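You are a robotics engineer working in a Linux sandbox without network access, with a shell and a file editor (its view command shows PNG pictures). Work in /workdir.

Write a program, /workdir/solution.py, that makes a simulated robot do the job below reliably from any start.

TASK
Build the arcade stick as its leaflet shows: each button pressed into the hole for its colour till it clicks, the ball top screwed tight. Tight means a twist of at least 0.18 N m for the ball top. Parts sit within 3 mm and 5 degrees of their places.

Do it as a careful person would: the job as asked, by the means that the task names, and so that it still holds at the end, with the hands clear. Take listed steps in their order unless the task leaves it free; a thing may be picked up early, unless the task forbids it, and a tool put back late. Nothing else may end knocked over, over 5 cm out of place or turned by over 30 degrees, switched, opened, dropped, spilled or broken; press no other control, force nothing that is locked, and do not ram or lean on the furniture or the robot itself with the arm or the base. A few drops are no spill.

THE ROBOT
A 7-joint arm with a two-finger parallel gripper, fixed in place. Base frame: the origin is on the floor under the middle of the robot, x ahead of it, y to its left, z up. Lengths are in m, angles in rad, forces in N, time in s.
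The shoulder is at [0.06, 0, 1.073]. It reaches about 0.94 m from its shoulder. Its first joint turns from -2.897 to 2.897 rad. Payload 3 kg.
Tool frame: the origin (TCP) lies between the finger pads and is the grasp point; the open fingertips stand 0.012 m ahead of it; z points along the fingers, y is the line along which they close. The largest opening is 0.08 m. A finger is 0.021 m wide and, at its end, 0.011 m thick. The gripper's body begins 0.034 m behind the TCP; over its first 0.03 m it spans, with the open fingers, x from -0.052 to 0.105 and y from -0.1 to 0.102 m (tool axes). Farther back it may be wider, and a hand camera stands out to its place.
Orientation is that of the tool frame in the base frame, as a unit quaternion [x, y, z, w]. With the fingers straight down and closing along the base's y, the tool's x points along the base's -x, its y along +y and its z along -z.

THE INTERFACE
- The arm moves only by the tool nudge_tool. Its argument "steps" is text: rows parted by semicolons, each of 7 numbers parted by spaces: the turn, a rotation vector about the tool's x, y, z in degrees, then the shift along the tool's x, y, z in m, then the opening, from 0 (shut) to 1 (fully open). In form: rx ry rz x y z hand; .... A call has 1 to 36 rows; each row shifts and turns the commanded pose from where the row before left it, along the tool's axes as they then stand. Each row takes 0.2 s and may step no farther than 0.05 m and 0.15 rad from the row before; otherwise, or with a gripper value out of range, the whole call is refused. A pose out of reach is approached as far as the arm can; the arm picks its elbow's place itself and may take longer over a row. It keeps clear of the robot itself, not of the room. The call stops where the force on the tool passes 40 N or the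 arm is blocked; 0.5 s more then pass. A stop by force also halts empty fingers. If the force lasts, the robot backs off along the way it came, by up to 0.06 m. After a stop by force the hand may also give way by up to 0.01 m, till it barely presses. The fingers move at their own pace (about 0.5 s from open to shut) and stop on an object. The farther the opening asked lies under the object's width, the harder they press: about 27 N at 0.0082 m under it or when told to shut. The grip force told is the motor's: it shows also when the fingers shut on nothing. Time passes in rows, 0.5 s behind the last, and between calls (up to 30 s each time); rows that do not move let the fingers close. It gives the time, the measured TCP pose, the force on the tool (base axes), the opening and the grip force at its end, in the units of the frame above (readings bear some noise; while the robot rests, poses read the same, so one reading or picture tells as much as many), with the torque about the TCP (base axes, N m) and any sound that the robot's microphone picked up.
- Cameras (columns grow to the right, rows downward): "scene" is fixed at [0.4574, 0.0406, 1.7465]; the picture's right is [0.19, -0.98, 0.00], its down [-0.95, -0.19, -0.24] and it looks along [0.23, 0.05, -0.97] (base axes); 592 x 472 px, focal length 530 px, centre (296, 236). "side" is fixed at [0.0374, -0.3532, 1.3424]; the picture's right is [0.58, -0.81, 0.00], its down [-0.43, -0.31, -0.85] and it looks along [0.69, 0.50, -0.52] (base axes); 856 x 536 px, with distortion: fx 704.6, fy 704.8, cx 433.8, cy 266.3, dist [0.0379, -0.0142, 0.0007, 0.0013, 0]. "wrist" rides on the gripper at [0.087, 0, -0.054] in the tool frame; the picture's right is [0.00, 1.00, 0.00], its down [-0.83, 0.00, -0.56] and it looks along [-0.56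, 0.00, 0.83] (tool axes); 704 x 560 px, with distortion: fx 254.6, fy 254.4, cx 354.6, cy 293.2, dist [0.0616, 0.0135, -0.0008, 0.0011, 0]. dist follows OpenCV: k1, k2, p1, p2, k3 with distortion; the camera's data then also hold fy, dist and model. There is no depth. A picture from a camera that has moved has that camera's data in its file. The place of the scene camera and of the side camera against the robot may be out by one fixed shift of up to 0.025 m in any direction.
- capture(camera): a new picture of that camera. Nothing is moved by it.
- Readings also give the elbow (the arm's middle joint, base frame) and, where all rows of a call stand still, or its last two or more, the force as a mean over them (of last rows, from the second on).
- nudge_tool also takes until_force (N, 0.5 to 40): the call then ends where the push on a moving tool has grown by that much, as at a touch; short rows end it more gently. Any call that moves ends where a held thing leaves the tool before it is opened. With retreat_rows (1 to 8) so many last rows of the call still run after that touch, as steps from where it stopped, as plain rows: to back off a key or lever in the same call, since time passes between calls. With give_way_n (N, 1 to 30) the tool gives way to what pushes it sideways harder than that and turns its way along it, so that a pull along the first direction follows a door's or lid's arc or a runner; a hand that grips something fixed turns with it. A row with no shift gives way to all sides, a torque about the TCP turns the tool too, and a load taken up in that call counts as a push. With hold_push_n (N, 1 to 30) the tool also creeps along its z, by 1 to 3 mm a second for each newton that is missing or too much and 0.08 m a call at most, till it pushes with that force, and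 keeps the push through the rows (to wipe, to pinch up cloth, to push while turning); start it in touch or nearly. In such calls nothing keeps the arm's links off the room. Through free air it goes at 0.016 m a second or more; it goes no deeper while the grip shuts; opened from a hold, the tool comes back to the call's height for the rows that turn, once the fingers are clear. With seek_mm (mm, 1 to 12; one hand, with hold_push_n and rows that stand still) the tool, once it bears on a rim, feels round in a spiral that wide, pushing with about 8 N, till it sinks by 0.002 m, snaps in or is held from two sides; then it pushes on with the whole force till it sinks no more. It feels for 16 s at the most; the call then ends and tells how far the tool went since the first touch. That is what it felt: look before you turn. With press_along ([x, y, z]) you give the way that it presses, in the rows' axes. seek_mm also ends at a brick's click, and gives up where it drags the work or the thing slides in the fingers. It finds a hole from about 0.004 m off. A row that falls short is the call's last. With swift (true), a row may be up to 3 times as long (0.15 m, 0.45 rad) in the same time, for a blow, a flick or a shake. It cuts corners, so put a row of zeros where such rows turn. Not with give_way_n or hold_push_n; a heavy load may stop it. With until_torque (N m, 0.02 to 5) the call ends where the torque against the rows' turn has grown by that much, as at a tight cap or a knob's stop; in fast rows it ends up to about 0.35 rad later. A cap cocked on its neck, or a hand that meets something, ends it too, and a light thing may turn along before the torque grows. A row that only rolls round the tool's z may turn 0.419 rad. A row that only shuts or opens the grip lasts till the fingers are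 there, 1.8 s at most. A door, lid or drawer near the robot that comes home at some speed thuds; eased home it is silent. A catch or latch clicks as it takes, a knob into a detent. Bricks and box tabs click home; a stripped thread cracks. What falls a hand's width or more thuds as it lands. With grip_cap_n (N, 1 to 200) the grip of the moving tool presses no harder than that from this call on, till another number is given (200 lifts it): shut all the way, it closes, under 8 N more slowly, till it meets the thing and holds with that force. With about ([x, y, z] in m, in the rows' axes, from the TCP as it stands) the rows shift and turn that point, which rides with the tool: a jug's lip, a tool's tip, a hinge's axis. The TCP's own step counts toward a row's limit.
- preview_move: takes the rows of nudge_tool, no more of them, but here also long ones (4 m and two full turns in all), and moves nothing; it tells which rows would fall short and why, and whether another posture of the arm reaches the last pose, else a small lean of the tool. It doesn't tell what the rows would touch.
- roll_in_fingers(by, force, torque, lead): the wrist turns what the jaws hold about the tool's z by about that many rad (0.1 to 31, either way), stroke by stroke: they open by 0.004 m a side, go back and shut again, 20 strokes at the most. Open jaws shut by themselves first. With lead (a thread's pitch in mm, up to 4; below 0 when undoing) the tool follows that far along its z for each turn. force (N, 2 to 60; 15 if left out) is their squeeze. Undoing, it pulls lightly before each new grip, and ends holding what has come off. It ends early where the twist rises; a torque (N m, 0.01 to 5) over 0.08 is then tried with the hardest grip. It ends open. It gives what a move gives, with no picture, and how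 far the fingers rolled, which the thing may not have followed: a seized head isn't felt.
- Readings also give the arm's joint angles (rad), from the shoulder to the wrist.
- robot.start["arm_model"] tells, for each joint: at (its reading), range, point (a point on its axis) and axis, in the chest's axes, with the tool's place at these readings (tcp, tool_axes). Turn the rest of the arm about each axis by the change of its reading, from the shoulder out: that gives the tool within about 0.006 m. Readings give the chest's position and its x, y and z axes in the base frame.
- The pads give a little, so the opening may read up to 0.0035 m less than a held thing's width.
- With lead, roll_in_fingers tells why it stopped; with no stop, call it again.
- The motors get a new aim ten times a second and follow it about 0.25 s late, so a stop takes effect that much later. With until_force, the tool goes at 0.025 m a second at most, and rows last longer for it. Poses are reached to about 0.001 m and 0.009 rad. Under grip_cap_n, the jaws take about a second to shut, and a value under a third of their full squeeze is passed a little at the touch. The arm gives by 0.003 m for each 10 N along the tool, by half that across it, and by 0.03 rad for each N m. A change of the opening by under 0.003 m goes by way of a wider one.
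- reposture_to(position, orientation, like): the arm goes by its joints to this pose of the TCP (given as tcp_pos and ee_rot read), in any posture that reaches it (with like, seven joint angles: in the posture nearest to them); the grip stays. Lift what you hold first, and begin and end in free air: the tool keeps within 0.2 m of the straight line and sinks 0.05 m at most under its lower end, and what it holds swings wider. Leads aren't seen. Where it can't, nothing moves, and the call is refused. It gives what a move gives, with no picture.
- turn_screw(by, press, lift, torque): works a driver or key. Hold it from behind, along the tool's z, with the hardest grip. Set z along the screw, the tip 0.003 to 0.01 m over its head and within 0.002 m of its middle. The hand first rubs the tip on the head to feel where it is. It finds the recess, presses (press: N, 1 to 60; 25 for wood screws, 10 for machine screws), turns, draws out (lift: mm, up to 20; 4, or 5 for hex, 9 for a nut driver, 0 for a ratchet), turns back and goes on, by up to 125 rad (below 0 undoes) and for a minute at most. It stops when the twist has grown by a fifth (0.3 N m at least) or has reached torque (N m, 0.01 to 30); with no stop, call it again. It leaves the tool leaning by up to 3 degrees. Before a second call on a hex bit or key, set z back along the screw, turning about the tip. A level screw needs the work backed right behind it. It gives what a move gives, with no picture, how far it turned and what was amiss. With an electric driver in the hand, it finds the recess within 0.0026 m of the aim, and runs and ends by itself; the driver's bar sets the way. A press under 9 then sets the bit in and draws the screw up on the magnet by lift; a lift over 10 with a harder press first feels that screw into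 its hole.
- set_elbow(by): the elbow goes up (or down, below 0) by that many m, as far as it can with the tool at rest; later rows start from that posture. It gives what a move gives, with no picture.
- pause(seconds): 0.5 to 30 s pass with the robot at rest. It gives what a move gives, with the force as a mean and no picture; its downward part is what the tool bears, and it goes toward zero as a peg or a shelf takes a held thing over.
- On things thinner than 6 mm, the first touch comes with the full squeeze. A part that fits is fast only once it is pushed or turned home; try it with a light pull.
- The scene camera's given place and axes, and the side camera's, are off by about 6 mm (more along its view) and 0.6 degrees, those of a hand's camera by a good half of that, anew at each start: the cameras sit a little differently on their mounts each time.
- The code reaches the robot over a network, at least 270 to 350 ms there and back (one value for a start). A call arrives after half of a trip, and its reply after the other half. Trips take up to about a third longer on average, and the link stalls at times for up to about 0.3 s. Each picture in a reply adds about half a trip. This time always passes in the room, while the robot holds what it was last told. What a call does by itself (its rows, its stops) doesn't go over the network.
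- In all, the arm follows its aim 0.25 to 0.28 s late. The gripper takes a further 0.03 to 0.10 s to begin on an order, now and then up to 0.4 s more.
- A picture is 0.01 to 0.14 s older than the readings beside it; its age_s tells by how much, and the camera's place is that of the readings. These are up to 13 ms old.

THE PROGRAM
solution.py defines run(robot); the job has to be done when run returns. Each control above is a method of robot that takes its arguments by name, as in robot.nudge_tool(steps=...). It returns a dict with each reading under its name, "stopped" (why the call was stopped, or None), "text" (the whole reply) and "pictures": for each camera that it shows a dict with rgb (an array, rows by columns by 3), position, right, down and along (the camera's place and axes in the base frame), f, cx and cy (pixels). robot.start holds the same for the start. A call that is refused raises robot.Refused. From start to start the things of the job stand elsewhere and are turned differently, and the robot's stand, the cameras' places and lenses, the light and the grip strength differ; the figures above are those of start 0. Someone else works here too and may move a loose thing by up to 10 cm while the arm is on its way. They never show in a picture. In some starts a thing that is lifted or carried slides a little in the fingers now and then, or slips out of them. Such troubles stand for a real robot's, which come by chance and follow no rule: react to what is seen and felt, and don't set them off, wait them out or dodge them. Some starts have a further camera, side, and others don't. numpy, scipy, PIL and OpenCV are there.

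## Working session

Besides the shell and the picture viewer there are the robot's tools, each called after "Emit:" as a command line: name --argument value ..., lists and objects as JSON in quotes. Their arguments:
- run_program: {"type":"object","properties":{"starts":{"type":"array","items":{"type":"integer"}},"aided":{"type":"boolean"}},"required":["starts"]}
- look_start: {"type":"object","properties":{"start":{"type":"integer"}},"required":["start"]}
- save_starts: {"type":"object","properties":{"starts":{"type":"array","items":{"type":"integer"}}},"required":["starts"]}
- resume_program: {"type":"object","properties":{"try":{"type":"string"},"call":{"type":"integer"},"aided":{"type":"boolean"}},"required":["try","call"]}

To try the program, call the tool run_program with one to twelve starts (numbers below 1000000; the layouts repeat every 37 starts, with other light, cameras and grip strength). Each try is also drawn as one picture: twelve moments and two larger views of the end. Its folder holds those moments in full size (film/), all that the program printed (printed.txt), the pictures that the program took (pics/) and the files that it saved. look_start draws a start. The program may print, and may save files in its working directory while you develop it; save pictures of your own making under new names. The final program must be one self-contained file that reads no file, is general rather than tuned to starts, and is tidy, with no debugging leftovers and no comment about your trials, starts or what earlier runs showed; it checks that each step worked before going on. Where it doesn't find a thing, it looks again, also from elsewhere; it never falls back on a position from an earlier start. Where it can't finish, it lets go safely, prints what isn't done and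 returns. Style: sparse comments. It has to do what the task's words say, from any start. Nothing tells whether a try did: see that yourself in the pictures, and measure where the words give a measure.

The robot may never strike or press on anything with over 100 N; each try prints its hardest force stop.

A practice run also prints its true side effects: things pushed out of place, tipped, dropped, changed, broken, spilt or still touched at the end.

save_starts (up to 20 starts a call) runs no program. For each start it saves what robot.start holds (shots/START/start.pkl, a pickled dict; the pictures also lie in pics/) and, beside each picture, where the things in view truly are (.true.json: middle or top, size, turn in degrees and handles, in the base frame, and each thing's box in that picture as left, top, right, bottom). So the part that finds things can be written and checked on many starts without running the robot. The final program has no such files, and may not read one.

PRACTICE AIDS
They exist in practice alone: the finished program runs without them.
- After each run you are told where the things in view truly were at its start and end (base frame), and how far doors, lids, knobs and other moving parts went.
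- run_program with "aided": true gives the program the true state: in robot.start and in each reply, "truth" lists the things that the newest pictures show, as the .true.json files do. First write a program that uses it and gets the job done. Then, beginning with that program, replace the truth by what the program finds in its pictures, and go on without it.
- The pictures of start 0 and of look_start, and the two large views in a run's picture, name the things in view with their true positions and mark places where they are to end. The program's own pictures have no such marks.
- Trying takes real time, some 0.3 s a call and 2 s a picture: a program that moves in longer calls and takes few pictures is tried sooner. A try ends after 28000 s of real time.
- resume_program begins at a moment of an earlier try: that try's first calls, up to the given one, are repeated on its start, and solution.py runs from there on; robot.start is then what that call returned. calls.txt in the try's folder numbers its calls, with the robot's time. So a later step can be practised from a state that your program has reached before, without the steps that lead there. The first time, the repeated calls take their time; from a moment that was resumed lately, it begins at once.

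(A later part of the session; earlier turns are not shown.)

```bash
cd /workdir && cat src/c_job.py
```

```text
class Failed(Exception):
    """The job cannot be finished."""


class Setback(Exception):
    """A step went wrong and is to be begun again."""


CRUISE = 0.14
WRIST_RADIUS = 0.056
WANTED_GAP = 8 * MM
YAWS = np.radians(np.arange(0, 360, 7.5))
PITCHES = np.radians(np.arange(-30, 50, 5))


class Builder:
    def __init__(self, robot):
        self.robot, self.arm, self.scene = robot, Arm(robot), Scene()
        self.held = None  # a Part in the tool's frame
        self.held_width = 0.0

    # Looking and moving

    def carried(self):
        if self.held is None:
            return None
        return Part(self.held.kind, self.arm.position + self.arm.axes @ self.held.centre, self.arm.axes @ self.held.axis)

    def look(self):
        return self.scene.prepare(self.arm.capture())

    def observe(self):
        view = self.look()
        view.case_seen = self.scene.update(view, self.carried())
        return view

    def polar(self, bearing, radius, height, spin=0.0, pitch=0.0):
        x, y = self.arm.shoulder[:2] + radius * about_z(bearing)[:2, 0]
        return np.array([x, y, self.scene.desk + height, bearing + spin, pitch])

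    def hub(self):
        return self.polar(self.arm.bearing(self.scene.case), 0.42, 0.2)

    def gaps(self, poses, gap, but=None):
        points = poses[:, None, :3] + hand_points(gap) @ tool_axes(poses).transpose(0, 2, 1)
        return self.scene.gaps(points, but)

    def routes(self, goals, by_hub):
        """Waypoints to each goal: up, across (turning at the hub if asked) and down."""
        here, cruise = np.tile(self.arm.pose, (len(goals), 1)), self.scene.desk + CRUISE
        up, over = (at_height(poses, np.maximum(poses[:, 2], cruise)) for poses in (here, goals))
        if not by_hub:
            return np.stack([here, up, over, goals], 1)
        hub = self.hub()
        turns = [np.c_[np.tile(hub[:3], (len(goals), 1)), poses[:, 3] - self.arm.bearing(poses) + hub[3], poses[:, 4]]
                 for poses in (here, goals)]
        return np.stack([here, up, *turns, over, goals], 1)

    def plan(self, goals, costs, gap, but=None):
        """The cheapest goal that the arm can get to without touching anything: its index and its route."""
        goals = self.arm.unwound(goals)
        gaps = self.gaps(goals, gap, but)
        costs = costs + (np.clip(1 - gaps / WANTED_GAP, 0, 1) ** 2).sum(1)
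        costs = costs + 0.08 * np.abs(goals[:, 3] - self.arm.bearing(goals) + self.arm.joints[6])
        order = [i for i in np.argsort(costs) if gaps[i].min() > 0]
        for first in range(0, len(order), 60):
            batch, options = order[first:first + 60], []
            for by_hub in (False, True):
                routes = self.routes(goals[batch], by_hub)
                counts = (3, 8, 16, 8, 4) if by_hub else (3, 24, 4)
                paths = np.concatenate([np.linspace(routes[:, k], routes[:, k + 1], n + 1, axis=1)[:, 1:]
                                        for k, n in enumerate(counts)], 1)
                able, balls, _ = self.arm.foresee(paths)
                room = np.min(self.scene.room_gaps(balls)[::3], (0, 3)) - WRIST_RADIUS
                able &= room.min(1) > min(8 * MM, room[:, 0].max())
                options += [(costs[batch[k]] + 0.15 * by_hub + np.clip(1 - room[k, -1] / 0.03, 0, 1) ** 2,
                             batch[k], routes[k], paths[k, 2:-3]) for k in np.flatnonzero(able)]
            for _, index, route, path in sorted(options, key=lambda option: option[0]):
                across = self.gaps(path, max(gap, self.arm.width)).min(1)
                if across.min() > min(across[0], across[-1], 6 * MM) - MM:
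                    return index, route
        raise Setback("no free way")

    def move(self, *waypoints, **options):
        """Moves through free air."""
        stopped = self.arm.move(*waypoints, **options)
        self.check_hold()
        if stopped:
            raise Setback(stopped)

    def feel(self, goal, step, force=4.0):
        """Moves slowly and tells whether something was touched on the way."""
        stopped = self.arm.move(goal, step=step, until_force=force)
        self.check_hold()
        return bool(stopped)

    def check_hold(self):
        if self.held and self.arm.width < 0.5 * self.held_width:
            self.held = None
            raise Setback("the part slipped out of the fingers")

    def travel(self, goals, costs=0.0):
        _, route = self.plan(np.atleast_2d(goals), costs, self.arm.width)
        self.move(*route[1:])

    def is_over(self, goal):
        pose = self.arm.pose
        return distance(pose, goal) < 10 * MM and np.abs(wrap(pose[3:] - goal[3:])).max() < 0.04

    def yaws(self):
        """The yaws to choose from, and a bonus for keeping the present one."""
        return np.append(YAWS, self.arm.pose[3]), np.append(np.zeros(len(YAWS)), -0.3)

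    def untwist(self):
        if self.arm.is_twisted() and not self.held:
            self.travel(raised(self.hub(), 0.08))
            try:
                self.arm.untwist()
            except self.robot.Refused:
                pass

    # Surveying

    def find_case(self):
        scene, camera = self.scene, self.robot.start["pictures"]["scene"]
        middle = self.arm.bearing(camera["position"] + camera["along"] * (scene.desk - camera["position"][2])
                                  / camera["along"][2])
        for turn in np.radians([0, -30, 30, -65, 65]):
            self.swing_to(middle + turn)
            view = self.look()
            case, share, _ = scene.search_case(view, view.hand, (0, 1, 2, 3))
            if share > 0.6:
                scene.case, scene.desk = case, case[2] - CASE_HEIGHT
                return
        raise Failed("the case is nowhere to be seen")

    def swing_to(self, bearing):
        """Goes round the robot, high over the desk."""
        here = self.arm.pose
        start, count = self.arm.bearing(here), int(abs(bearing - self.arm.bearing(here)) / 0.3) + 2
        self.move(*(self.polar(b, 0.36, 0.44, spin) for b, spin in
                    zip(np.linspace(start, bearing, count), np.linspace(here[3] - start, 0, count))))

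    def calibrate(self):
        """Looks at the panel with the hand turned and pitched, which shows how the camera really sits."""
        scene, views, traced = self.scene, [], []
        shots = [(0, 0, 0.30), (0, 0, 0.20), (0, 30, 0.19), (90, 0, 0.17), (170, 0, 0.17), (170, -25, 0.19), (90, 15, 0.2)]
        for spin, pitch, height in shots * 4:
            pose = np.r_[scene.case[:2], scene.desk + height, self.arm.bearing(scene.case) + np.radians(spin),
                         np.radians(pitch)]
            pose[:2] -= 0.02 * tool_axes(pose)[:2, 0]
            self.move(pose)
            view = self.look()
            case, share, edges = scene.search_case(view, view.hand, (0, 1, 2, 3))
            if share < 0.6:
                continue
            if distance(case, scene.case) > 0.02 or abs(wrap(case[3] - scene.case[3])) > 0.04:
                views, traced = [], []
            scene.case = case
            scene.take_white(view)
            views, traced = views[1 - len(shots):] + [view], traced[1 - len(shots):] + [edges]
            if len(views) == len(shots) and scene.calibrate(views, traced):
                return
        raise Failed("the camera could not be calibrated on the case")

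    def survey(self):
        """Maps the desk from high up, then finds the loose parts from nearer."""
        scene, views = self.scene, []
        bearing = self.arm.bearing(scene.case)
        self.move(at_height(self.arm.pose, scene.desk + 0.3))
        for turn in np.radians([-25, 0, 25, 0]):
            if len(views) < 3:
                self.swing_to(bearing + turn)
            else:
                self.move(np.r_[scene.case[:2], scene.desk + 0.32, bearing, 0])
            views.append(self.look())
            scene.locate_case(views[-1])
        sightings = []
        scene.locate_stand(views[-1])
        for view in views:
            scene.hide_known(view)
            sightings += scene.detect(view)
        scene.loose = [p for p in sightings if sum(distance(p.centre, q.centre) < 10 * MM for q in sightings) > 1]
        if not scene.map_desk(views, self.arm.shoulder):
            raise Failed("the desk could not be made out")
        scene.loose = []
        for view in views:
            scene.update(view)

    def search(self, kind):
        """Looks over the free desk, place by place, till a part of this kind shows."""
        scene = self.scene
        points = scene.grid.points[::4, ::4].reshape(-1, 3)
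        reach = np.linalg.norm(points[:, :2] - self.arm.shoulder[:2], axis=1)
        points = points[(scene.grid.read(scene.off_desk, points) < -0.02) & (reach < 0.9)
                        & (np.min(scene.clutter_gaps(points), 0) > 0.02)]
        for spread, spin in ((0.17, 0.0), (0.11, np.pi)):
            unseen = points
            while len(unseen):
                near = np.linalg.norm(unseen[:, None] - unseen, axis=2) < spread
                best = np.argmax(near.sum(1))
                target, unseen = unseen[near[best]].mean(0), unseen[~near[best]]
                if near[best].sum() < 8:
                    break
                if self.view_from_above(target, spread + 0.06, spin) and self.best(kind):
                    return self.best(kind)
        raise Failed(f"no {kind} part can be found")

    def view_from_above(self, target, height, spin):
        offsets = np.r_[[[0, 0]], 0.06 * circle(6), 0.12 * circle(8)]
        choices = lattice(np.arange(len(offsets)), np.radians([-60, 0, 60, 120, 180]), np.radians([0, 30]))
        shift = offsets[choices[:, 0].astype(int)]
        goals = np.c_[target[:2] + shift, np.full(len(shift), self.scene.desk + height),
                      self.arm.bearing(target) + choices[:, 1], choices[:, 2]]
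        try:
            self.travel(goals, 10 * np.linalg.norm(shift, axis=1) + 0.4 * np.abs(choices[:, 1] - spin)
                        + np.abs(choices[:, 2] - spin / 6))
        except Setback:
            return False
        self.observe()
        return True

    def best(self, kind):
        parts = [part for part in self.scene.loose if part.kind == kind]
        return max(parts, key=lambda part: min(part.match, 0.75) - 0.05 * distance(part.centre, self.arm.position),
                   default=None)

    # Picking and placing

    def grasps(self, part):
        """Tool poses that grip a part, with their costs."""
        yaws, bonus = self.yaws()
        choices = lattice(np.arange(len(yaws)), PITCHES)
        which, pitch = choices[:, 0].astype(int), choices[:, 1]
        point = part.centre + (part.shape.grip_height - part.shape.height / 2) * UP
        return np.c_[np.tile(point, (len(pitch), 1)), yaws[which], pitch], bonus[which] + 1.2 * np.abs(pitch)

    def pick(self, kind):
        """Closes in on a part, looking again at each stage, and lifts it."""
        arm, scene, stage = self.arm, self.scene, 0
        self.untwist()
        for _ in range(10):
            part = self.best(kind) or self.search(kind)
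            goals, costs = self.grasps(part)
            gap = 2 * part.shape.radius + 11 * MM
            _, route = self.plan(goals, costs, gap, part)
            goal, arm.gap = route[-1], gap
            if not self.is_over(goal) or stage == 0:
                self.move(*route[1:-1])
                stage = 1
            elif stage == 1 or distance(arm.position, goal) > 4 * MM:
                self.move(at_height(goal, arm.position[2]))
                if self.feel(raised(goal, 0.03), 0.005):
                    raise Setback("something is in the way")
                stage = 2
            else:
                break
            self.observe()
        else:
            raise Setback("the part does not stay in place")
        self.arm.move(at_height(goal, arm.position[2]))
        if self.feel(goal, 0.002):
            raise Setback("the fingers met something")
        arm.grip(0.0)
        if abs(arm.width - 2 * part.shape.radius + 1.5 * MM) > 4 * MM:
            arm.grip(gap)
            raise Setback("the fingers missed the part")
        scene.loose.remove(part)
        self.look()
        self.held = Part(kind, (part.centre - arm.position) @ arm.axes * [1, 0, 1], part.axis @ arm.axes)
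        self.held_width = arm.width
        self.move(at_height(arm.pose, scene.desk + CRUISE))

    def let_go(self, gap):
        self.held = None
        self.arm.grip(gap)

    def holding_at(self, centres, yaws, pitch):
        """Tool poses that bring the held part's centre to these places."""
        poses = np.c_[np.broadcast_to(centres, (len(yaws), 3)), yaws, np.full(len(yaws), pitch)]
        poses[:, :3] -= tool_axes(poses) @ self.held.centre
        return poses

    def insert(self, local, entry, heights):
        """Lowers the held part along an upright line of the case, from its entry height to one of the
        given heights (of its underside over the panel), and lets it go there."""
        arm, scene, stage, misses = self.arm, self.scene, 0, 0
        shape, gap = self.held.shape, self.held_width + 6 * MM
        pitch = np.arctan2(self.held.axis[0], -self.held.axis[2])
        for _ in range(14):
            yaws, bonus = self.yaws()
            choices = lattice(np.arange(len(yaws)), heights)
            which, height = choices[:, 0].astype(int), choices[:, 1]
            centres = to_world(scene.case, local) + (height[:, None] + shape.height / 2) * UP
            index, route = self.plan(self.holding_at(centres, yaws[which], pitch),
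                                     bonus[which] + 150 * (height - min(heights)), gap)
            goal = route[-1]
            hover = raised(goal, entry + 4 * MM - height[index])
            if not self.is_over(goal) or stage == 0:
                self.move(*route[1:-1])
                stage = 1
            elif stage == 1 or distance(arm.position, goal) > 2 * MM:
                self.move(at_height(goal, arm.position[2]))
                if self.feel(hover, 0.005):
                    raise Setback("something is in the way")
                stage = 2
            else:
                aside = np.pad(0.7 * MM * np.sqrt(misses) * about_z(2.4 * misses)[:2, 0], (0, 3))
                self.move(hover + aside)
                touched = self.feel(goal + aside, MM, 3.0)
                sunk = hover[2] - 4 * MM - arm.position[2]
                if not touched or sunk > 3 * MM:
                    self.let_go(gap)
                    self.move(raised(arm.pose, 0.02), step=0.01)
                    return
                misses += 1
                self.move(hover)
            if not self.observe().case_seen:
                stage = 0
                if arm.position[2] > scene.desk + CRUISE - 0.01:
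                    self.view_from_above(scene.case[:3], 0.28, 0.0)
        raise Setback("the part does not go in")

    def press_home(self, hole):
        """Presses a button with the shut fingers till it clicks."""
        arm, scene = self.arm, self.scene
        top = to_world(scene.case, HOLES[hole]) + (SHAPES["teal"].height - BUTTON_DEPTH + 12 * MM) * UP
        yaws, bonus = self.yaws()
        _, route = self.plan(np.c_[np.tile(top + 4 * MM * UP, (len(yaws), 1)), yaws, 0 * yaws], bonus, 0.0)
        goal, arm.gap = raised(route[-1], -4 * MM), 0.0
        self.move(*([] if self.is_over(goal) else route[1:-1]), raised(goal, 0.02))
        self.feel(raised(goal, 8 * MM), 0.002)
        for force in (4, 10, 18, 26):
            if "snap" in arm.heard:
                break
            self.feel(raised(goal, -0.012), MM, force)
            self.move(raised(goal, 6 * MM))
        self.move(raised(goal, 0.02))
        if "snap" not in arm.heard:
            raise Failed("a button does not click")

    def fit_button(self, hole):
        kind = BUTTON_PLAN[hole]
        self.pick(kind)
        self.arm.heard = ""
        self.insert(HOLES[hole], 0.0, np.array([-11, -9, -7, -5, -3.5]) * MM)
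        self.press_home(hole)
        self.scene.placed[hole] = kind, HOLES[hole] + (SHAPES[kind].height / 2 - BUTTON_DEPTH) * UP

    def fit_on_shaft(self, kind, heights):
        self.pick(kind)
        self.insert(SHAFT, SHAFT_HEIGHT, np.array(heights) * MM)
        self.scene.placed[kind] = kind, SHAFT + SHAPES[kind].height / 2 * UP

    def attempt(self, step, *arguments):
        for _ in range(6):
            try:
                return step(*arguments)
            except Setback as setback:
                reason = setback
                print("again:", reason)
                self.recover()
        raise Failed(str(reason))

    def recover(self):
        if self.held:
            raise Failed("still holding")
        self.arm.move(at_height(self.arm.pose, max(self.arm.position[2], self.scene.desk + CRUISE)))
        self.observe()


def run(robot):
    builder = Builder(robot)
    builder.find_case()
    builder.calibrate()
    builder.survey()
    for hole in range(9):
        builder.attempt(builder.fit_button, hole)
    builder.attempt(builder.fit_on_shaft, "sleeve", [4])
    builder.attempt(builder.fit_on_shaft, "washer", [8, 10, 12, 15, 18])
    builder.recover()
```

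```bash
cd /workdir && sed -n 268,362p src/a_see.py
```

```text
        light, hidden = self.light / self.level, self.hidden
        if colour in COLOURS:
            return np.all([self.chroma @ (i, j) > k for i, j, k in COLOURS[colour]], 0) & (light > 0.13) & ~hidden
        cold = self.warmth < 0.095 * self.level if colour == "black" else self.chroma @ unit(WOOD) < 0.17
        coloured = opened(self.mask("teal") | self.mask("purple"), 2)
        return cold & (light < 0.62) & (depth_inside(~coloured) > 3) & ~hidden


class Grid:
    """A square raster on a level plane."""

    def __init__(self, centre, z, half, step):
        ticks = np.arange(-half, half + step / 2, step)
        self.step, self.corner = step, np.array(centre[:2]) - half
        self.points = lattice(centre[0] + ticks, centre[1] + ticks, [z]).reshape(len(ticks), len(ticks), 3)

    def read(self, image, points):
        index = np.moveaxis((points[..., :2] - self.corner) / self.step, -1, 0)
        return map_coordinates(image, index, order=1, mode="nearest")

    def distance_to(self, mask):
        return np.minimum(depth_inside(~mask) - depth_inside(mask), 1000) * self.step

    def search(self, image, pattern, half, turns):
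        """The frame in which pattern(local points) agrees best with an image, and the agreement."""
        offsets = Grid((0, 0), 0, np.ceil(half / self.step) * self.step, self.step).points
        margin = len(offsets) // 2
        padded = np.pad(image.astype(np.float32), margin)

        def attempt(yaw):
            scores = cv2.matchTemplate(padded, pattern(offsets @ about_z(yaw)).astype(np.float32), cv2.TM_CCORR)
            return float(scores.max()), np.append(self.points[np.unravel_index(scores.argmax(), scores.shape)], yaw)

        _, frame = max(map(attempt, turns), key=lambda found: found[0])
        score, frame = max(map(attempt, frame[3] + np.radians(np.arange(-4, 5))), key=lambda found: found[0])
        return frame, score


def contrast(inside, outside):
    return inside / inside.sum() - outside / outside.sum()


def panel_pattern(points):
    x, y = points[..., 0], points[..., 1]
    marks = (np.linalg.norm(points[..., None, :] - HOLES, axis=-1) < HOLE_RADII).any(-1)
    for left, right, top, bottom in STRIPES:
        marks |= (x > left) & (x < right) & (y < top + MM) & (y > bottom - MM)
    edge = box_distance(points, PANEL_HALF)
    return contrast((edge < 0) & ~marks, 2.0 * marks + ((edge > 0) & (edge < 10 * MM)))


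def stand_pattern(points):
    edge = box_distance(points, STAND_HALF)
    return contrast(edge < 0, (edge > 2 * MM) & (edge < 14 * MM))


def trace_edges(view, case, chosen, reach):
    """Where the chosen panel edges are in a picture, searching reach metres to both sides."""
    start = view.project(to_world(case, EDGE_POINTS[chosen]))
    span = view.project(to_world(case, EDGE_POINTS[chosen] + reach * EDGE_NORMALS[chosen])) - start
    tangent = view.project(to_world(case, EDGE_POINTS[chosen] + MM * np.cross(UP, EDGE_NORMALS[chosen]))) - start
    normal = unit(tangent[:, ::-1] * [1, -1])
    normal *= np.sign((normal * span).sum(1))[:, None]
    t = np.linspace(-1, 1, 41) * np.maximum((normal * span).sum(1), 2.0)[:, None]
    dark, bright = (map_coordinates(view.whiteness, (start[:, None] + (t + d)[..., None] * normal[:, None]).T[::-1],
                                    order=1, mode="nearest").T for d in (-0.8, 0.8))
    rise = (bright - dark) / (bright.max(1, keepdims=True) + 10)
    peak = (rise * (1 - 0.3 * np.linspace(-1, 1, 41) ** 2)).argmax(1)[:, None]
    top, place = np.take_along_axis(rise, peak, 1), np.take_along_axis(t, peak, 1)
    weight = np.maximum(rise - 0.6 * top, 0) * (np.abs(t - place) < 2) + 1e-9
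    found = start + ((weight * t).sum(1) / weight.sum(1))[:, None] * normal
    good = (top[:, 0] > 0.12) & (peak[:, 0] % 40 > 0)
    return chosen[good], found[good], normal[good]


def edge_errors(view, case, traced, bias):
    chosen, found, normal = traced
    return ((view.project(to_world(case, EDGE_POINTS[chosen])) - found) * normal).sum(1) - bias


def solve(errors, start, scale=0.5, rounds=8):
    """Robust least squares for parameters of the order of millimetres."""
    x = np.array(start, float)
    for _ in range(rounds):
        now = errors(x)
        slopes = np.array([(errors(x + step) - now) * 100 for step in np.eye(len(x)) * MM / 100])
        weighted = slopes / (1 + (now / max(scale, np.median(np.abs(now)))) ** 2)
        step = np.linalg.solve(weighted @ slopes.T + 0.02 * np.eye(len(x)), weighted @ now)
        x -= step * MM
        if np.abs(step).max() < 0.02:
            break
    return x


def outline_fit(views, part, pose, start):
```

Emit:
run_program --starts '[41]' --aided true

```text
start 41: the program ran to its end; ended at 463 s after 192 calls; force stops 0; side effects: as button5 is still touched; picture: runs/013_start41/film.png
truly, at the start (base frame, m): arcade stick case middle [0.441, 0.195, 0.786], turned -89.0 degrees; shaft sleeve middle [0.682, 0.452, 0.754], turned 176.0 degrees; dust washer middle [0.618, 0.435, 0.763], turned -90.0 degrees; arcade button middle [0.47, 0.472, 0.753], turned 133.0 degrees; arcade button middle [0.378, 0.39, 0.753], turned 105.0 degrees; arcade button middle [0.693, 0.392, 0.753], turned -167.0 degrees; arcade button middle [0.352, 0.479, 0.753], turned -84.0 degrees; arcade button middle [0.412, 0.526, 0.753], turned -88.0 degrees; arcade button middle [0.673, 0.226, 0.753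], turned 126.0 degrees; arcade button middle [0.538, 0.48, 0.753], turned -6.0 degrees; arcade button middle [0.451, 0.401, 0.753], turned -101.0 degrees; small start button middle [0.351, 0.565, 0.753], turned 21.0 degrees; ball top middle [0.409, 0.598, 0.756], turned 118.0 degrees; thumb nut middle [0.375, -0.03, 0.762], turned -90.0 degrees; memory stick middle [0.498, -0.031, 0.769], turned -90.0 degrees; thumb nut middle [0.375, -0.066, 0.762], turned -90.0 degrees
truly, at the end (base frame, m): arcade stick case middle [0.441, 0.195, 0.786], turned -89.0 degrees; shaft sleeve middle [0.682, 0.452, 0.754], turned 176.0 degrees; dust washer middle [0.618, 0.435, 0.763], turned -90.0 degrees; arcade button middle [0.53, 0.406, 0.753], turned 135.0 degrees; arcade button middle [0.378, 0.39, 0.753], turned 105.0 degrees; arcade button middle [0.462, 0.123, 0.789], turned 147.0 degrees; arcade button middle [0.352, 0.479, 0.753], turned -84.0 degrees; arcade button middle [0.412, 0.526, 0.753], turned -88.0 degrees; arcade button middle [0.456, 0.086, 0.812], turned 111.0 degrees; arcade button middle [0.447, 0.193, 0.789], turned -42.0 degrees; arcade button middle [0.461, 0.159, 0.789], turned 148.0 degrees; small start button middle [0.506, 0.227, 0.789], turned 21.0 degrees; ball top middle [0.409, 0.598, 0.756], turned 118.0 degrees; memory stick middle [0.498, -0.031, 0.769], turned -90.0 degrees; thumb nut middle [0.375, -0.03, 0.762], turned -90.0 degrees; memory stick middle [0.498, -0.081, 0.769], turned -90.0 degrees
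again: the part slipped out of the fingers
again: the part does not go in
rt
    raise Setback("the part does not go in")
<run_path>.Setback: the part does not go in

During handling of the above exception, another exception occurred:

Traceback (most recent call last):
  File "solution.py", line 1266, in run
    try: _run(spy)
         ~~~~^^^^^
  File "solution.py", line 1203, in run
    builder.attempt(builder.fit_button, hole)
    ~~~~~~~~~~~~~~~^^^^^^^^^^^^^^^^^^^^^^^^^^
  File "solution.py", line 1187, in attempt
    self.recover()
    ~~~~~~~~~~~~^^
  File "solution.py", line 1192, in recover
    raise Failed("still holding")
<run_path>.Failed: still holding

calls 192 pics 58 simt 462.5 cpu 101
```

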